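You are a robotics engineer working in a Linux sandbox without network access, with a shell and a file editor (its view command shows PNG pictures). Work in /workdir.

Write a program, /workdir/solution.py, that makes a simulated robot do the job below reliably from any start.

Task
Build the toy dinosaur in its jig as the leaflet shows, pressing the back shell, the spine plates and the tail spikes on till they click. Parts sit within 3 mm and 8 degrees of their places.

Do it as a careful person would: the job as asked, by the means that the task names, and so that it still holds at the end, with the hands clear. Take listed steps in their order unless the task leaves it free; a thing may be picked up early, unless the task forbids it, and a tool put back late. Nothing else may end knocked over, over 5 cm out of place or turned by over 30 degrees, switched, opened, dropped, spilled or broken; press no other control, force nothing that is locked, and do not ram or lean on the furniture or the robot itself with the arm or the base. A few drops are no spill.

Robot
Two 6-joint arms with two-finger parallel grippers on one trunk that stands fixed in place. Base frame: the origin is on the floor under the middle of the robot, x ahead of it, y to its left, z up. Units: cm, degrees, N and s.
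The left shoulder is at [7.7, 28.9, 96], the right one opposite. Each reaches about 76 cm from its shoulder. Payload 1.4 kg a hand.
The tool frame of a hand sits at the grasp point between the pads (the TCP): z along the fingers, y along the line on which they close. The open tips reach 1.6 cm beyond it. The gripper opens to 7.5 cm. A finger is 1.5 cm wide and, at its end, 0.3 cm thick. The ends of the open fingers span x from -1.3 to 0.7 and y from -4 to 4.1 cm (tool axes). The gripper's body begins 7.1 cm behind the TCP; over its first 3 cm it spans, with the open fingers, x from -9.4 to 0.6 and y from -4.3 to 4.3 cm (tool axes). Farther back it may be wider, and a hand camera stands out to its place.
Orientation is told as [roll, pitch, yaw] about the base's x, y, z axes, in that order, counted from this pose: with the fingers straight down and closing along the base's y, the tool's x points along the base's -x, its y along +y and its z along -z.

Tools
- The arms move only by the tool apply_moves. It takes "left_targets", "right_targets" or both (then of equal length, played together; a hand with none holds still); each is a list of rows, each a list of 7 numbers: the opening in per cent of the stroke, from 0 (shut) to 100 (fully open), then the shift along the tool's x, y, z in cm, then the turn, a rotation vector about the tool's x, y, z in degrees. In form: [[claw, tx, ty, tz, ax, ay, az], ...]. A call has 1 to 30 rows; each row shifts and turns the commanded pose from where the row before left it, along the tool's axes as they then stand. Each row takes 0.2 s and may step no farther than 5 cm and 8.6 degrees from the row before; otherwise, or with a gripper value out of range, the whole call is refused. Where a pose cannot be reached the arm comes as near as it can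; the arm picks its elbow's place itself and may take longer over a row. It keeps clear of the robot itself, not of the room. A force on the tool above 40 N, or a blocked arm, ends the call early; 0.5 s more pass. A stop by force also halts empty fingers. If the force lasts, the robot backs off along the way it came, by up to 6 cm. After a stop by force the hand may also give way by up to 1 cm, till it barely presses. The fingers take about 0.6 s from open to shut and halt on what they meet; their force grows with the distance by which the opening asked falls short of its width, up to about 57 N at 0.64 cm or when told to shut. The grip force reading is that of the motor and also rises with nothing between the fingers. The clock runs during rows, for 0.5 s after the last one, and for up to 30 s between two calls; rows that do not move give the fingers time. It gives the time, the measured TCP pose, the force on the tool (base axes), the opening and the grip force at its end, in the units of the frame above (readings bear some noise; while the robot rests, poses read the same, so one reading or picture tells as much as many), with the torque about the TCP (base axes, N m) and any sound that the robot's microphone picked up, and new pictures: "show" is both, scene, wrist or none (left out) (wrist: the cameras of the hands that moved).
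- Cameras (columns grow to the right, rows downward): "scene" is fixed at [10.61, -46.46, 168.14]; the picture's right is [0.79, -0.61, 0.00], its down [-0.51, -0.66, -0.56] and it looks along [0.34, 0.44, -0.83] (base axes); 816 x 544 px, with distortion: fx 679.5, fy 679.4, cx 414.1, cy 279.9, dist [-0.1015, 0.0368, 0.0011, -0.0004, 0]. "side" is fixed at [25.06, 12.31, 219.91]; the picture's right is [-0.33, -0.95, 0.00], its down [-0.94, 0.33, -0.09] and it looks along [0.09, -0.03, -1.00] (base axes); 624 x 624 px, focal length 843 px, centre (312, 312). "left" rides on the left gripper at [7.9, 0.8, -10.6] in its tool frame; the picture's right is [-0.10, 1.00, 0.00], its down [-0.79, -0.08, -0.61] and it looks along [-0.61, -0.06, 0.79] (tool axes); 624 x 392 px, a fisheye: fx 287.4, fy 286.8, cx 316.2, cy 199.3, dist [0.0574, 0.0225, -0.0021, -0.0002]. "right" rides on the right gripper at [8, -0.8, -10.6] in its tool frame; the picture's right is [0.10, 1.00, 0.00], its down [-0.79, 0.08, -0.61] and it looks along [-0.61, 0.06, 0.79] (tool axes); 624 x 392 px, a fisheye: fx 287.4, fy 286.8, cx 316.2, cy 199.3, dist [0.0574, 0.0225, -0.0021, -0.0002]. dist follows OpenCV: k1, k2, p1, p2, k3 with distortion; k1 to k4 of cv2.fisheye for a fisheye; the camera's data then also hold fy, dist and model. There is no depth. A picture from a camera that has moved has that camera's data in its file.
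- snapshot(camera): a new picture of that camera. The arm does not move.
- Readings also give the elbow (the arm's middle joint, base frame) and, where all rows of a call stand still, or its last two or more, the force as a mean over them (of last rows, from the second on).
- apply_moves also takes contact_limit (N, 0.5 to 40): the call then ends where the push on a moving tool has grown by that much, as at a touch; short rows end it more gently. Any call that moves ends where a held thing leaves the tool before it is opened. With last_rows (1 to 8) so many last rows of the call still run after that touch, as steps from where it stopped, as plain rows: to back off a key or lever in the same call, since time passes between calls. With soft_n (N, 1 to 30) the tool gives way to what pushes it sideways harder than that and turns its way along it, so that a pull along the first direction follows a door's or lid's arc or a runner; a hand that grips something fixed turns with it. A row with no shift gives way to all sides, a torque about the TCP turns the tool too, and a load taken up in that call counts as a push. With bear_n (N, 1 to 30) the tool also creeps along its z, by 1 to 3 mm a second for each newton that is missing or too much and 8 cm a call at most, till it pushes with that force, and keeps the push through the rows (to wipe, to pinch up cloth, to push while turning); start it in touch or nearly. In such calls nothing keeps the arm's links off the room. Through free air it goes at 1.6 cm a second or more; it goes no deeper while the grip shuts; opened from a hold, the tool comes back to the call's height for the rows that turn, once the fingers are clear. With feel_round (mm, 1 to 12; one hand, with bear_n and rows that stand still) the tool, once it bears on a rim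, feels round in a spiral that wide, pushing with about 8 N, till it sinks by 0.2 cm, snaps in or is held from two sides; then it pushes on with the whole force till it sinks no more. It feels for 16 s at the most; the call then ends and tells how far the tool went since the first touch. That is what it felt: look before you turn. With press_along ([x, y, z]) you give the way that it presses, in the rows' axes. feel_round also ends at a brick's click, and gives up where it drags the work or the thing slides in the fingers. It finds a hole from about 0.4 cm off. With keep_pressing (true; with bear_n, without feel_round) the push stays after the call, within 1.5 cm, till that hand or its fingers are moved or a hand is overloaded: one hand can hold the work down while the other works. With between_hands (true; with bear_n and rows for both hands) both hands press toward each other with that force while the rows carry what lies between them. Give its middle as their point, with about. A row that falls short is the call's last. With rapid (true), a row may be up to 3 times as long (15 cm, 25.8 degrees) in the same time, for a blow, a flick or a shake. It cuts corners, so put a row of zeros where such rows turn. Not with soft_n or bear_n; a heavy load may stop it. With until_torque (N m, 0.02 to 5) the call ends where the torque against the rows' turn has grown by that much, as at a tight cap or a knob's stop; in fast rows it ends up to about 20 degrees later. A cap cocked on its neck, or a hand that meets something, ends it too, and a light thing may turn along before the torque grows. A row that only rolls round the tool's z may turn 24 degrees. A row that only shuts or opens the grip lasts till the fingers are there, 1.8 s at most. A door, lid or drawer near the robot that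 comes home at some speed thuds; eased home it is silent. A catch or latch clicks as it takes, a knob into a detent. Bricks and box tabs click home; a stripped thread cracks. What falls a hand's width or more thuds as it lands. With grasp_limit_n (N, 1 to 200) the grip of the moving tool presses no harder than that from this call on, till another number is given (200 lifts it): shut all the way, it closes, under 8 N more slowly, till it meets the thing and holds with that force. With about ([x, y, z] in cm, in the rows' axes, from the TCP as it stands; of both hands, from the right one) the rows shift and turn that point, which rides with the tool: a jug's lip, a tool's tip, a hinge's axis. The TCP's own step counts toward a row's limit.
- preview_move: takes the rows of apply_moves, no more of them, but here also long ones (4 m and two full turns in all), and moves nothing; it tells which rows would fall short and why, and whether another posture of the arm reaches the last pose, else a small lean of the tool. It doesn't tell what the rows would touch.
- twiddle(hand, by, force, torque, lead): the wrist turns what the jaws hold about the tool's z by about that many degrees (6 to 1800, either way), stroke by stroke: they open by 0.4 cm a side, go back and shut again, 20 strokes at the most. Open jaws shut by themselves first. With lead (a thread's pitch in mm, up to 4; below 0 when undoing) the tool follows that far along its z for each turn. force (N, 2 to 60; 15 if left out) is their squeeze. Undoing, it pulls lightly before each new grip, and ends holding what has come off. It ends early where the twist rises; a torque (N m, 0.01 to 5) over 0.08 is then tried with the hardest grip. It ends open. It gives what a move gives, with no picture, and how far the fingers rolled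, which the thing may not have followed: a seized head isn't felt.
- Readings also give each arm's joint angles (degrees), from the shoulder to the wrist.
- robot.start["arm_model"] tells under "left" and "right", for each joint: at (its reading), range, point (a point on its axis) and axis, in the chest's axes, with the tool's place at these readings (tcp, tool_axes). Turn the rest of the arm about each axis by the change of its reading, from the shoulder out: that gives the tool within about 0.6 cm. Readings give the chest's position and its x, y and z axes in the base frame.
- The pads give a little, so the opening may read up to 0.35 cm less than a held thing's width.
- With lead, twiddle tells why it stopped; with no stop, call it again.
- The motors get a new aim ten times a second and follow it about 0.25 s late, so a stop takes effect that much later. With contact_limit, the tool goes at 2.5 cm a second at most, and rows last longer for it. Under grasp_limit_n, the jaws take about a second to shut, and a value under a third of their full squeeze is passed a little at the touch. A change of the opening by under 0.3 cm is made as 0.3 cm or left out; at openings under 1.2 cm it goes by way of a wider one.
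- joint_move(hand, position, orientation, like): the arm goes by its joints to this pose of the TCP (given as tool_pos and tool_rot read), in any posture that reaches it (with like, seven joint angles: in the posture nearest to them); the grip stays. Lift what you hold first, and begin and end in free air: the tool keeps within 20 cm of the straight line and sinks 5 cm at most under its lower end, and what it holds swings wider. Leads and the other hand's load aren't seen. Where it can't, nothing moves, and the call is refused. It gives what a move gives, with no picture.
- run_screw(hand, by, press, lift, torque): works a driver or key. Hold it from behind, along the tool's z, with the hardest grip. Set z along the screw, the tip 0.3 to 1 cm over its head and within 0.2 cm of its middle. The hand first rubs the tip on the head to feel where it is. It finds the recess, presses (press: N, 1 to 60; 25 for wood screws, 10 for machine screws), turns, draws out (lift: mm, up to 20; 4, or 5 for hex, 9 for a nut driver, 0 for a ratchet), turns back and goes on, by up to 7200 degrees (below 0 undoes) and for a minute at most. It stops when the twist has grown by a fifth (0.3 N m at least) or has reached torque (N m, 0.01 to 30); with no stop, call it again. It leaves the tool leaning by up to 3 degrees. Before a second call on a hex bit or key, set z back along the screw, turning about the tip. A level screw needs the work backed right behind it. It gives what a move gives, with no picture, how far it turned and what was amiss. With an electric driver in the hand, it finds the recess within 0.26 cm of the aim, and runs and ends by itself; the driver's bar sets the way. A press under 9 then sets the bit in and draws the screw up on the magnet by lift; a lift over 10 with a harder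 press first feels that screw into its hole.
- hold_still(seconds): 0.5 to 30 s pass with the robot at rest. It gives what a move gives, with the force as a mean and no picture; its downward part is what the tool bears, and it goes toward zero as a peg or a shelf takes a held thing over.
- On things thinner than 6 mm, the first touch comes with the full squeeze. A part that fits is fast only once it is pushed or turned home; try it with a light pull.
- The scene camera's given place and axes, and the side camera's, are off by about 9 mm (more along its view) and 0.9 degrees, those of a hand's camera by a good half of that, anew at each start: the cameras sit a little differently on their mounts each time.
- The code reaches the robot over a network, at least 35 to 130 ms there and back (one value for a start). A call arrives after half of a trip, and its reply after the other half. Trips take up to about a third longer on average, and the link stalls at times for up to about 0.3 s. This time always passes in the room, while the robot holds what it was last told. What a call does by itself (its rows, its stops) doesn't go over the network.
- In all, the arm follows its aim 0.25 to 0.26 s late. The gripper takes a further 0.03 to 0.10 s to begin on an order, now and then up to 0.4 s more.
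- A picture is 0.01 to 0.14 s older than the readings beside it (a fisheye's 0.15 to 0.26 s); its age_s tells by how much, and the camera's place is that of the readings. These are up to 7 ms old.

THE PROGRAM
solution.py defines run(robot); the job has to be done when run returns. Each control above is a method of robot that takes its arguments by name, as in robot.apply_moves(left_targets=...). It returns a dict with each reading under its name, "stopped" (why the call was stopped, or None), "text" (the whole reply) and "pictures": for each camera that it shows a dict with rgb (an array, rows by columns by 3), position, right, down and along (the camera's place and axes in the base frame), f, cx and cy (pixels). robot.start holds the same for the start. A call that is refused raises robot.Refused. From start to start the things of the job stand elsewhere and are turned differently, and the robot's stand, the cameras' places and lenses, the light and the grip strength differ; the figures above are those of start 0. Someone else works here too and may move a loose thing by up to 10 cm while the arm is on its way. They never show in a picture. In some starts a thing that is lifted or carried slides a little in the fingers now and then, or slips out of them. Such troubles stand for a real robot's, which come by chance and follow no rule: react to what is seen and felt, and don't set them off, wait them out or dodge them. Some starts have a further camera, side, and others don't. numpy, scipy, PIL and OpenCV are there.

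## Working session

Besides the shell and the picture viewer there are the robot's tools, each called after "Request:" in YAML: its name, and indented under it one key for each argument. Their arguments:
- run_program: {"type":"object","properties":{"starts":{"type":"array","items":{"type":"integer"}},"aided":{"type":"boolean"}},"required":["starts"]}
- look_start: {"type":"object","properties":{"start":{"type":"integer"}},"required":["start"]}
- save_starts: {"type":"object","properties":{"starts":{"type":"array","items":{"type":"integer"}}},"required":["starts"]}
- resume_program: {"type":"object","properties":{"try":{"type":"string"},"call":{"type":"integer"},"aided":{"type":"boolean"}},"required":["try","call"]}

Start 0 reads:
time: 0.0
left_tool_pos: [31.47, 10.57, 95.21]
left_tool_rot: [-0.6, 0.1, -0.2]
left_wrist_force: [0.4, 0.4, -0.3]
left_ft_torque: [-0.01, 0.02, 0.01]
left_width: 7.5
left_grasp_force: 0.0
left_joint angles: [32.8, 18.6, 0.0, 89.2, 72.0, 89.5, 32.6]
left_elbow: [14.79, 24.39, 121.0]
right_tool_pos: [25.92, -46.74, 94.95]
right_tool_rot: [-0.6, 0.3, -0.2]
right_wrist_force: [-0.1, -0.4, -0.4]
right_ft_torque: [-0.01, -0.04, 0.02]
right_width: 7.5
right_grasp_force: 0.0
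right_joint angles: [-34.2, 5.3, 0.0, 105.9, 68.6, 90.7, -34.0]
right_elbow: [9.71, -32.5, 122.3]
chest position: [0.01, 0.02, 96.03]
chest axes: [[1.0, 0.0, 0.0], [0.0, 1.0, 0.0], [0.0, 0.0, 1.0]]
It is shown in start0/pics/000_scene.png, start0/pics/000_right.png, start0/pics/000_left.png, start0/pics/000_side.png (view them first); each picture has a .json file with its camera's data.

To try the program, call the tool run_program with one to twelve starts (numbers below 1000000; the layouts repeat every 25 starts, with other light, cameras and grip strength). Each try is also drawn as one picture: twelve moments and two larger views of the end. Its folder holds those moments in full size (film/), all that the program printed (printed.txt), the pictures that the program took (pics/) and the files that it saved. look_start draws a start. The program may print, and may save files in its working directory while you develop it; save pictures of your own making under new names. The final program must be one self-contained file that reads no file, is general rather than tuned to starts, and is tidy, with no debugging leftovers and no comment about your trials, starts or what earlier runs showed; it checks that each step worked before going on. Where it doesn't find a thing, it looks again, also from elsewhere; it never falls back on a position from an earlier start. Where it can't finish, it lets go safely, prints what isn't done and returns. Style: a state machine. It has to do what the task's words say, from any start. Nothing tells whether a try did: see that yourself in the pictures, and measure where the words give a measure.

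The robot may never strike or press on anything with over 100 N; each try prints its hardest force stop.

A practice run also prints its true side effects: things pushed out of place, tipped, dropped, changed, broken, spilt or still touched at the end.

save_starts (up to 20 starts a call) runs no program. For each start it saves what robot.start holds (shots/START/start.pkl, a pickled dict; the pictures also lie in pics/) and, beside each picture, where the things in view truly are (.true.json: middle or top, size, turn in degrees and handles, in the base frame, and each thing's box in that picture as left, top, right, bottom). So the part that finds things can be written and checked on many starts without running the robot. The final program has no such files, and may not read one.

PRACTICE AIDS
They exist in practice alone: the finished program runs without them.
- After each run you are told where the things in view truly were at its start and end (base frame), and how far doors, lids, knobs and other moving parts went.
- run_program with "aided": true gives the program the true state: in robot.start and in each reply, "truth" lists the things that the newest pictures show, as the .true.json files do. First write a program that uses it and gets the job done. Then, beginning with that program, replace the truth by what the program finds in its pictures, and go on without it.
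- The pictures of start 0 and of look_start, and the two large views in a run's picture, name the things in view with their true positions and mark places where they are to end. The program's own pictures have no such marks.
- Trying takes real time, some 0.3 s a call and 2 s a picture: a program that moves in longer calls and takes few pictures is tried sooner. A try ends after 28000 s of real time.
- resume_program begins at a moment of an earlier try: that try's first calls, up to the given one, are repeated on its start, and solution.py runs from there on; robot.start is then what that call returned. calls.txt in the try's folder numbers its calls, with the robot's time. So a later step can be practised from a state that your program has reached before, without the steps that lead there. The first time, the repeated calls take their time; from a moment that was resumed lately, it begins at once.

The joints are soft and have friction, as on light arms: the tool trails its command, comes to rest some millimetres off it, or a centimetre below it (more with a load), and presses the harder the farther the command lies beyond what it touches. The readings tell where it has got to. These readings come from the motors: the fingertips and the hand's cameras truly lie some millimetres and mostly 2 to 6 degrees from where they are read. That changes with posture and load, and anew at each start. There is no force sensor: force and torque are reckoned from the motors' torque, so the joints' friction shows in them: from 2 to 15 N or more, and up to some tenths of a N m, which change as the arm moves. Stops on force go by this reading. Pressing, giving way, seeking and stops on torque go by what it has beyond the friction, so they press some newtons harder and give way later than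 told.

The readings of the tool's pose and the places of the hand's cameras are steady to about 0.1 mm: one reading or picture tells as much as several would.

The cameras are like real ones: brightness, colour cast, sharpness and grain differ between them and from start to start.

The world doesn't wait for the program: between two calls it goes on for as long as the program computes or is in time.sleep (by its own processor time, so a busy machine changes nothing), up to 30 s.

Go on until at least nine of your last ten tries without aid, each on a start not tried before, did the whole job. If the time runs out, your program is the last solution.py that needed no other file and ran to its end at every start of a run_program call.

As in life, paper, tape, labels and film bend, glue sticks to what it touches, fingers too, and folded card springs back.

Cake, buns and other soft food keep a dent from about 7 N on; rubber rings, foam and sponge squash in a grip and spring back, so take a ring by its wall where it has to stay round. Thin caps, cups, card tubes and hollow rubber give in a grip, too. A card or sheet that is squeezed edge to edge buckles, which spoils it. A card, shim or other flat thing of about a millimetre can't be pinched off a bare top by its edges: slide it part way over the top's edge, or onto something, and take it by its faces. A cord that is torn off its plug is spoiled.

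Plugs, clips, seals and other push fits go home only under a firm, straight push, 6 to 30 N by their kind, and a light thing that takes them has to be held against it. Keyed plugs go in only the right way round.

```bash
cd /workdir; ls -laR . | head -60; nproc; free -g; python3 -c "import cv2, scipy, numpy; print(cv2.__version__, scipy.__version__, numpy.__version__)"; pip list 2>/dev/null
```

```text
.:
total 16
drwxr-xr-x  4 agent agent 4096 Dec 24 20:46 .
drwxr-xr-x 22 root  root  4096 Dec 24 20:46 ..
drwxr-xr-x  2 agent agent 4096 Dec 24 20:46 pics
drwxr-xr-x  3 agent agent 4096 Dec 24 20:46 start0

./pics:
total 8
drwxr-xr-x 2 agent agent 4096 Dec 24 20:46 .
drwxr-xr-x 4 agent agent 4096 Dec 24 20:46 ..

./start0:
total 12
drwxr-xr-x 3 agent agent 4096 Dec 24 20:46 .
drwxr-xr-x 4 agent agent 4096 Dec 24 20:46 ..
drwxr-xr-x 2 agent agent 4096 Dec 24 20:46 pics

./start0/pics:
total 1948
drwxr-xr-x 2 agent agent   4096 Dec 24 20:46 .
drwxr-xr-x 3 agent agent   4096 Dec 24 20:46 ..
-rw-r--r-- 1 agent agent    275 Jan  1  1970 000_left.json
-rw-r--r-- 1 agent agent 388985 Jan  1  1970 000_left.png
-rw-r--r-- 1 agent agent    273 Jan  1  1970 000_right.json
-rw-r--r-- 1 agent agent 321035 Jan  1  1970 000_right.png
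-rw-r--r-- 1 agent agent    275 Jan  1  1970 000_scene.json
-rw-r--r-- 1 agent agent 730950 Jan  1  1970 000_scene.png
-rw-r--r-- 1 agent agent    196 Jan  1  1970 000_side.json
-rw-r--r-- 1 agent agent 520596 Jan  1  1970 000_side.png
2
               total        used        free      shared  buff/cache   available
Mem:               3           0           3           0           0           3
Swap:              0           0           0
4.12.0 1.16.1 2.3.5
```

View /workdir/start0/pics/000_scene.png

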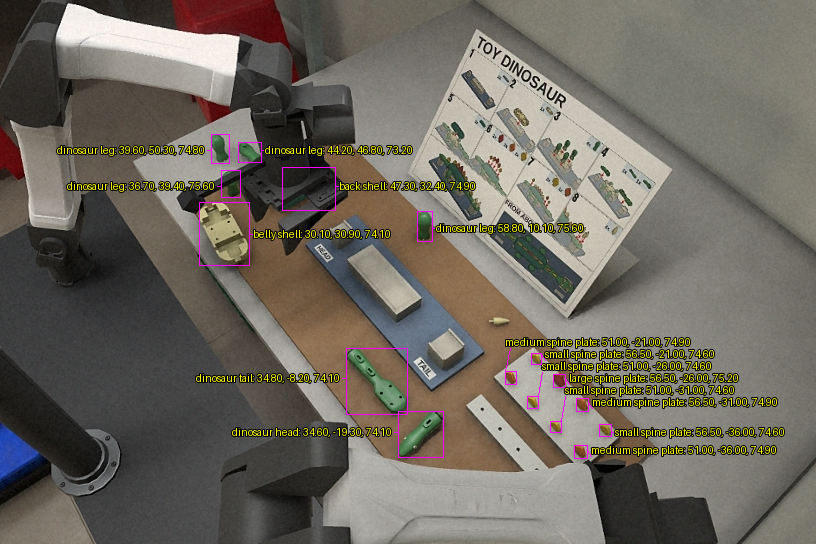

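View /workdir/start0/pics/000_right.png

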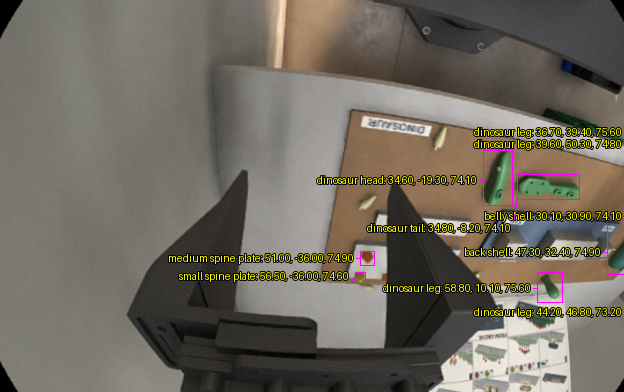

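View /workdir/start0/pics/000_left.png

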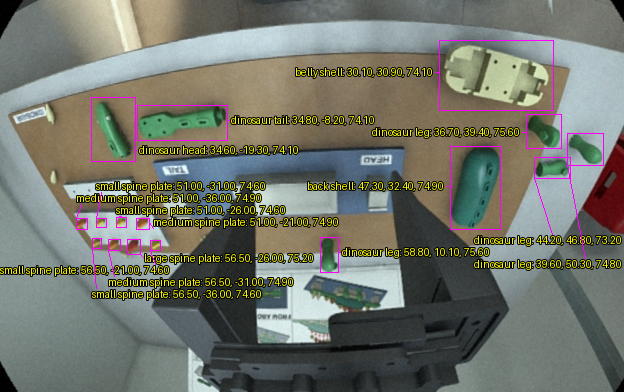

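View /workdir/start0/pics/000_side.png

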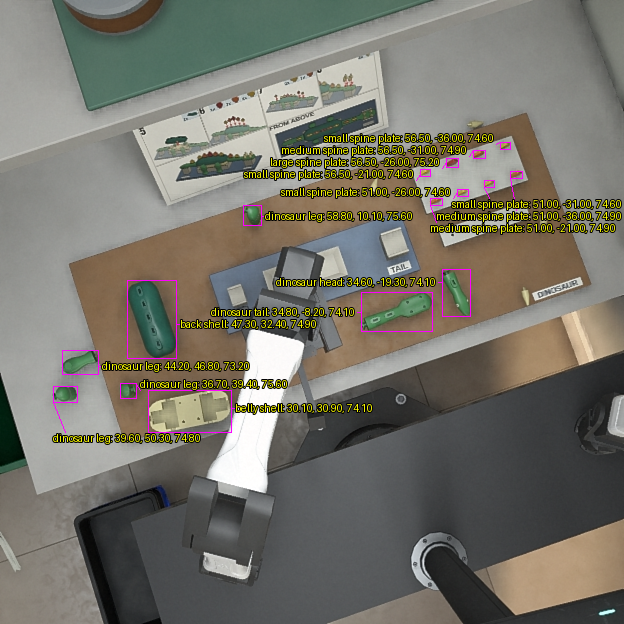

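Request:
save_starts:
  starts: [0,1,2,3,4,5,6,7,8,9,10,11,12]

```text
shots/0: start.pkl, pics/000_scene.true.json, pics/000_right.true.json, pics/000_left.true.json, pics/000_side.true.json
shots/1: start.pkl, pics/000_scene.true.json, pics/000_right.true.json, pics/000_left.true.json, pics/000_side.true.json
shots/2: start.pkl, pics/000_scene.true.json, pics/000_right.true.json, pics/000_left.true.json, pics/000_side.true.json
shots/3: start.pkl, pics/000_scene.true.json, pics/000_right.true.json, pics/000_left.true.json, pics/000_side.true.json
shots/4: start.pkl, pics/000_scene.true.json, pics/000_right.true.json, pics/000_left.true.json, pics/000_side.true.json
shots/5: start.pkl, pics/000_scene.true.json, pics/000_right.true.json, pics/000_left.true.json, pics/000_side.true.json
shots/6: start.pkl, pics/000_scene.true.json, pics/000_right.true.json, pics/000_left.true.json, pics/000_side.true.json
shots/7: start.pkl, pics/000_scene.true.json, pics/000_right.true.json, pics/000_left.true.json, pics/000_side.true.json
shots/8: start.pkl, pics/000_scene.true.json, pics/000_right.true.json, pics/000_left.true.json, pics/000_side.true.json
shots/9: start.pkl, pics/000_scene.true.json, pics/000_right.true.json, pics/000_left.true.json, pics/000_side.true.json
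shots/10: start.pkl, pics/000_scene.true.json, pics/000_right.true.json, pics/000_left.true.json, pics/000_side.true.json
shots/11: start.pkl, pics/000_scene.true.json, pics/000_right.true.json, pics/000_left.true.json, pics/000_side.true.json
shots/12: start.pkl, pics/000_scene.true.json, pics/000_right.true.json, pics/000_left.true.json, pics/000_side.true.json
```

```bash
cd /workdir; cat start0/pics/*.json; ls -R shots | head -40; which gcc g++ cc clang; python3 --version; python3 -c "
import pkgutil
print([m.name for m in pkgutil.iter_modules() if 'site-packages' in str(m.module_finder) or 'dist-packages' in str(m.module_finder)])"
```

```text
{"position": [23.68, 11.56, 105.83], "right": [0.1001, 0.9949, -0.0117], "down": [0.7879, -0.0721, 0.6116], "along": [0.6077, -0.0704, -0.7911], "f": 287.4, "cx": 316.2, "cy": 199.3, "fy": 286.8, "dist": [0.0574, 0.0225, -0.0021, -0.0002], "model": "fisheye", "age_s": 0.182}{"position": [17.97, -47.5, 105.66], "right": [-0.0961, 0.9953, -0.012], "down": [0.7898, 0.0836, 0.6076], "along": [0.6057, 0.0489, -0.7941], "f": 287.4, "cx": 316.2, "cy": 199.3, "fy": 286.8, "dist": [0.0574, 0.0225, -0.0021, -0.0002], "model": "fisheye", "age_s": 0.233}{"position": [10.61, -46.46, 168.14], "right": [0.7906, -0.6124, 0.0], "down": [-0.5079, -0.6557, -0.5587], "along": [0.3422, 0.4417, -0.8294], "f": 679.5, "cx": 414.1, "cy": 279.9, "fy": 679.4, "dist": [-0.1015, 0.0368, 0.0011, -0.0004, 0], "model": "radial", "age_s": 0.11}{"position": [25.06, 12.31, 219.91], "right": [-0.3264, -0.9452, 0.0], "down": [-0.9412, 0.325, -0.0921], "along": [0.0871, -0.0301, -0.9957], "f": 843.0, "cx": 312.0, "cy": 312.0, "age_s": 0.101}shots:
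0
1
10
11
12
2
3
4
5
6
7
8
9

shots/0:
pics
start.pkl

shots/0/pics:
000_left.json
000_left.png
000_left.true.json
000_right.json
000_right.png
000_right.true.json
000_scene.json
000_scene.png
000_scene.true.json
000_side.json
000_side.png
000_side.true.json

shots/1:
pics
start.pkl

shots/1/pics:
000_left.json
000_left.png
Python 3.13.15
['OpenGL', 'PIL', 'absl', 'etils', 'fsspec', 'glfw', 'importlib_resources', 'mujoco', 'numpy', 'scipy', 'typing_extensions', 'zipp']which: no gcc in (/usr/local/sbin:/usr/local/bin:/usr/sbin:/usr/bin:/sbin:/bin)
which: no g++ in (/usr/local/sbin:/usr/local/bin:/usr/sbin:/usr/bin:/sbin:/bin)
which: no cc in (/usr/local/sbin:/usr/local/bin:/usr/sbin:/usr/bin:/sbin:/bin)
which: no clang in (/usr/local/sbin:/usr/local/bin:/usr/sbin:/usr/bin:/sbin:/bin)
```

Request:
save_starts:
  starts: [13,14,15,16,17,18,19,20,21,22,23,24]

```text
shots/13: start.pkl, pics/000_scene.true.json, pics/000_right.true.json, pics/000_left.true.json, pics/000_side.true.json
shots/14: start.pkl, pics/000_scene.true.json, pics/000_right.true.json, pics/000_left.true.json, pics/000_side.true.json
shots/15: start.pkl, pics/000_scene.true.json, pics/000_right.true.json, pics/000_left.true.json, pics/000_side.true.json
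shots/16: start.pkl, pics/000_scene.true.json, pics/000_right.true.json, pics/000_left.true.json, pics/000_side.true.json
shots/17: start.pkl, pics/000_scene.true.json, pics/000_right.true.json, pics/000_left.true.json, pics/000_side.true.json
shots/18: start.pkl, pics/000_scene.true.json, pics/000_right.true.json, pics/000_left.true.json, pics/000_side.true.json
shots/19: start.pkl, pics/000_scene.true.json, pics/000_right.true.json, pics/000_left.true.json, pics/000_side.true.json
shots/20: start.pkl, pics/000_scene.true.json, pics/000_right.true.json, pics/000_left.true.json, pics/000_side.true.json
shots/21: start.pkl, pics/000_scene.true.json, pics/000_right.true.json, pics/000_left.true.json, pics/000_side.true.json
shots/22: start.pkl, pics/000_scene.true.json, pics/000_right.true.json, pics/000_left.true.json, pics/000_side.true.json
shots/23: start.pkl, pics/000_scene.true.json, pics/000_right.true.json, pics/000_left.true.json, pics/000_side.true.json
shots/24: start.pkl, pics/000_scene.true.json, pics/000_right.true.json, pics/000_left.true.json, pics/000_side.true.json
```

```bash
cd /workdir; cat shots/0/pics/000_scene.true.json; echo; python3 -c "
import pickle
d=pickle.load(open('shots/0/start.pkl','rb'))
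for k,v in d.items():
    if k=='pictures':
        for c,p in v.items(): print(c,{a:(b if a!='rgb' else b.shape) for a,b in p.items()})
    else: print(k,v)
"
```

```text
{"time_s": 0.0, "things": [{"name": "belly shell", "centre": [30.1, 30.9, 74.1], "size": [13.6, 5.4, 2.6], "yaw": 82.0, "tilt": 0, "foot_top_z": [72.8, 75.4], "box": [199, 202, 249, 265]}, {"name": "dinosaur leg", "centre": [44.2, 46.8, 73.2], "size": [2.5, 2.7, 5.7], "yaw": 5.0, "tilt": 93, "foot_top_z": [71.8, 74.7], "box": [238, 142, 261, 162]}, {"name": "dinosaur leg", "centre": [58.8, 10.1, 75.6], "size": [2.5, 2.7, 5.7], "yaw": 141.0, "tilt": 0, "foot_top_z": [72.8, 78.5], "box": [417, 211, 432, 241]}, {"name": "dinosaur leg", "centre": [39.6, 50.3, 74.8], "size": [2.5, 2.7, 5.7], "yaw": 179.0, "tilt": 0, "foot_top_z": [72.0, 77.7], "box": [211, 134, 229, 163]}, {"name": "dinosaur leg", "centre": [36.7, 39.4, 75.6], "size": [2.5, 2.7, 5.7], "yaw": -6.0, "tilt": 0, "foot_top_z": [72.8, 78.5], "box": [221, 170, 240, 197]}, {"name": "dinosaur head", "centre": [34.6, -19.3, 74.1], "size": [8.5, 2.3, 2.7], "yaw": 8.0, "tilt": 0, "foot_top_z": [72.8, 75.5], "box": [398, 411, 443, 457]}, {"name": "dinosaur tail", "centre": [34.8, -8.2, 74.1], "size": [12.9, 3.2, 2.6], "yaw": -87.0, "tilt": 0, "foot_top_z": [72.8, 75.4], "box": [346, 348, 407, 414]}, {"name": "back shell", "centre": [47.3, 32.4, 74.9], "size": [13.6, 5.4, 4.2], "yaw": -178.0, "tilt": 0, "foot_top_z": [72.8, 77.0], "box": [282, 167, 335, 210]}, {"name": "small spine plate", "centre": [51.0, -26.0, 74.6], "size": [1.9, 0.5, 2.6], "yaw": -90.0, "tilt": 0, "foot_top_z": [73.3, 75.9], "box": [527, 396, 538, 408]}, {"name": "medium spine plate", "centre": [51.0, -36.0, 74.9], "size": [2.1, 0.5, 3.2], "yaw": -90.0, "tilt": 0, "foot_top_z": [73.3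, 76.5], "box": [574, 445, 587, 458]}, {"name": "large spine plate", "centre": [56.5, -26.0, 75.2], "size": [2.2, 0.5, 3.7], "yaw": -90.0, "tilt": 0, "foot_top_z": [73.3, 77.0], "box": [553, 374, 565, 387]}, {"name": "medium spine plate", "centre": [51.0, -21.0, 74.9], "size": [2.1, 0.5, 3.2], "yaw": -90.0, "tilt": 0, "foot_top_z": [73.3, 76.5], "box": [505, 371, 516, 384]}, {"name": "small spine plate", "centre": [56.5, -21.0, 74.6], "size": [1.9, 0.5, 2.6], "yaw": -90.0, "tilt": 0, "foot_top_z": [73.3, 75.9], "box": [531, 353, 541, 364]}, {"name": "medium spine plate", "centre": [56.5, -31.0, 74.9], "size": [2.1, 0.5, 3.2], "yaw": -90.0, "tilt": 0, "foot_top_z": [73.3, 76.5], "box": [576, 398, 588, 411]}, {"name": "small spine plate", "centre": [51.0, -31.0, 74.6], "size": [1.9, 0.5, 2.6], "yaw": -90.0, "tilt": 0, "foot_top_z": [73.3, 75.9], "box": [550, 421, 561, 432]}, {"name": "small spine plate", "centre": [56.5, -36.0, 74.6], "size": [1.9, 0.5, 2.6], "yaw": -90.0, "tilt": 0, "foot_top_z": [73.3, 75.9], "box": [599, 424, 611, 436]}]}
stopped None
text time: 0.0
left_tool_pos: [31.47, 10.57, 95.21]
left_tool_rot: [-0.6, 0.1, -0.2]
left_wrist_force: [0.4, 0.4, -0.3]
left_ft_torque: [-0.01, 0.02, 0.01]
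left_width: 7.5
left_grasp_force: 0.0
left_joint angles: [32.8, 18.6, 0.0, 89.2, 72.0, 89.5, 32.6]
left_elbow: [14.79, 24.39, 121.0]
right_tool_pos: [25.92, -46.74, 94.95]
right_tool_rot: [-0.6, 0.3, -0.2]
right_wrist_force: [-0.1, -0.4, -0.4]
right_ft_torque: [-0.01, -0.04, 0.02]
right_width: 7.5
right_grasp_force: 0.0
right_joint angles: [-34.2, 5.3, 0.0, 105.9, 68.6, 90.7, -34.0]
right_elbow: [9.71, -32.5, 122.3]
chest position: [0.01, 0.02, 96.03]
chest axes: [[1.0, 0.0, 0.0], [0.0, 1.0, 0.0], [0.0, 0.0, 1.0]]
time 0.0
left_tool_pos [31.47, 10.57, 95.21]
left_tool_rot [-0.6, 0.1, -0.2]
left_wrist_force [0.4, 0.4, -0.3]
left_ft_torque [-0.01, 0.02, 0.01]
left_width 7.5
left_grasp_force 0.0
left_joint angles [32.8, 18.6, 0.0, 89.2, 72.0, 89.5, 32.6]
left_elbow [14.79, 24.39, 121.0]
right_tool_pos [25.92, -46.74, 94.95]
right_tool_rot [-0.6, 0.3, -0.2]
right_wrist_force [-0.1, -0.4, -0.4]
right_ft_torque [-0.01, -0.04, 0.02]
right_width 7.5
right_grasp_force 0.0
right_joint angles [-34.2, 5.3, 0.0, 105.9, 68.6, 90.7, -34.0]
right_elbow [9.71, -32.5, 122.3]
chest position [0.01, 0.02, 96.03]
chest axes [[1.0, 0.0, 0.0], [0.0, 1.0, 0.0], [0.0, 0.0, 1.0]]
scene {'position': array([ 10.61, -46.46, 168.14]), 'right': array([ 0.7906, -0.6124,  0.    ]), 'down': array([-0.5079, -0.6557, -0.5587]), 'along': array([ 0.3422,  0.4417, -0.8294]), 'f': 679.5, 'cx': 414.1, 'cy': 279.9, 'fy': 679.4, 'dist': array([-0.1015,  0.0368,  0.0011, -0.0004,  0.    ]), 'model': 'radial', 'age_s': 0.11, 'rgb': (544, 816, 3)}
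right {'position': array([ 17.97, -47.5 , 105.66]), 'right': array([-0.0961,  0.9953, -0.012 ]), 'down': array([0.7898, 0.0836, 0.6076]), 'along': array([ 0.6057,  0.0489, -0.7941]), 'f': 287.4, 'cx': 316.2, 'cy': 199.3, 'fy': 286.8, 'dist': array([ 0.0574,  0.0225, -0.0021, -0.0002]), 'model': 'fisheye', 'age_s': 0.233, 'rgb': (392, 624, 3)}
left {'position': array([ 23.68,  11.56, 105.83]), 'right': array([ 0.1001,  0.9949, -0.0117]), 'down': array([ 0.7879, -0.0721,  0.6116]), 'along': array([ 0.6077, -0.0704, -0.7911]), 'f': 287.4, 'cx': 316.2, 'cy': 199.3, 'fy': 286.8, 'dist': array([ 0.0574,  0.0225, -0.0021, -0.0002]), 'model': 'fisheye', 'age_s': 0.182, 'rgb': (392, 624, 3)}
side {'position': array([ 25.06,  12.31, 219.91]), 'right': array([-0.3264, -0.9452,  0.    ]), 'down': array([-0.9412,  0.325 , -0.0921]), 'along': array([ 0.0871, -0.0301, -0.9957]), 'f': 843.0, 'cx': 312.0, 'cy': 312.0, 'age_s': 0.101, 'rgb': (624, 624, 3)}
arm_model {'left': {'at': [32.81, 18.59, 0.0, 89.24, 71.98, 89.47, 32.59], 'range': [[-148.0, 173.0], [-88.0, 118.0], [0.0, 0.0], [2.0, 175.0], [-88.0, 88.0], [2.0, 178.0], [-118.0, 118.0]], 'point': [[6.0, 30.0, -4.09], [7.68, 28.91, 0.0], [7.68, 28.91, 0.0], [14.75, 24.35, 25.02], [35.9, 10.72, 23.23], [39.24, 8.57, 15.85], [35.91, 10.68, 12.3]], 'axis': [[0.0, 0.0, -1.0], [0.5419, 0.8405, 0.0], [0.0, 0.0, 0.0], [0.5419, 0.8405, 0.0], [0.5419, 0.8405, 0.0], [0.8405, -0.5419, 0.0034], [0.0022, 0.0097, 1.0]], 'slides': [False, False, False, False, False, False, False], 'tcp': [31.48, 10.57, -0.79], 'tool_axes': [[-1.0, 0.0039, 0.0022], [0.0039, 0.9999, -0.0097], [-0.0022, -0.0097, -1.0]]}, 'right': {'at': [-34.2, 5.35, 0.0, 105.94, 68.58, 90.68, -34.04], 'range': [[-148.0, 173.0], [-88.0, 118.0], [0.0, 0.0], [2.0, 175.0], [-88.0, 88.0],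 [2.0, 178.0], [-118.0, 118.0]], 'point': [[6.0, -30.0, -4.09], [7.66, -31.12, 0.0], [7.66, -31.12, 0.0], [9.69, -32.5, 26.29], [30.37, -46.56, 22.98], [33.65, -48.79, 15.59], [30.37, -46.61, 12.05]], 'axis': [[0.0, 0.0, 1.0], [0.562, 0.8271, 0.0], [0.0, 0.0, 0.0], [0.562, 0.8271, 0.0], [0.562, 0.8271, 0.0], [-0.8271, 0.562, -0.0023], [-0.0047, -0.0111, -0.9999]], 'slides': [False, False, False, False, False, False, False], 'tcp': [25.91, -46.74, -1.03], 'tool_axes': [[-1.0, 0.0028, 0.0047], [0.0027, 0.9999, -0.0111], [-0.0047, -0.0111, -0.9999]]}}
```

```bash
cd /workdir; mkdir -p v; cat > mont.py <<'E'
import sys, cv2, numpy as np
def mont(ims, cols, out, labels=None):
    h=max(i.shape[0] for i in ims); w=max(i.shape[1] for i in ims)
    rows=(len(ims)+cols-1)//cols
    M=np.zeros((rows*h,cols*w,3),np.uint8)
    for k,i in enumerate(ims):
        r,c=divmod(k,cols); M[r*h:r*h+i.shape[0],c*w:c*w+i.shape[1]]=i
        if labels: cv2.putText(M,str(labels[k]),(c*w+4,r*h+16),0,0.55,(0,255,255),1,cv2.LINE_AA)
    cv2.imwrite(out,M)
E
python3 -c "
from mont import *
mont([cv2.imread(f'shots/{s}/pics/000_scene.png') for s in range(1,7)],2,'v/a.png',list(range(1,7)))
im=cv2.imread('shots/0/pics/000_scene.png')[20:330,400:680]
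cv2.imwrite('v/b.png',cv2.resize(im,None,fx=4,fy=4,interpolation=cv2.INTER_CUBIC))
"
cat shots/0/pics/000_left.true.json | head -c 600
```

```text
{"time_s": 0.0, "things": [{"name": "belly shell", "centre": [30.1, 30.9, 74.1], "size": [13.6, 5.4, 2.6], "yaw": 82.0, "tilt": 0, "foot_top_z": [72.8, 75.4], "box": [439, 40, 553, 110]}, {"name": "dinosaur leg", "centre": [44.2, 46.8, 73.2], "size": [2.5, 2.7, 5.7], "yaw": 5.0, "tilt": 93, "foot_top_z": [71.8, 74.7], "box": [534, 157, 570, 178]}, {"name": "dinosaur leg", "centre": [58.8, 10.1, 75.6], "size": [2.5, 2.7, 5.7], "yaw": 141.0, "tilt": 0, "foot_top_z": [72.8, 78.5], "box": [320, 237, 338, 272]}, {"name": "dinosaur leg", "centre": [39.6, 50.3, 74.8], "size": [2.5, 2.7, 5.7], "yaw": 
```

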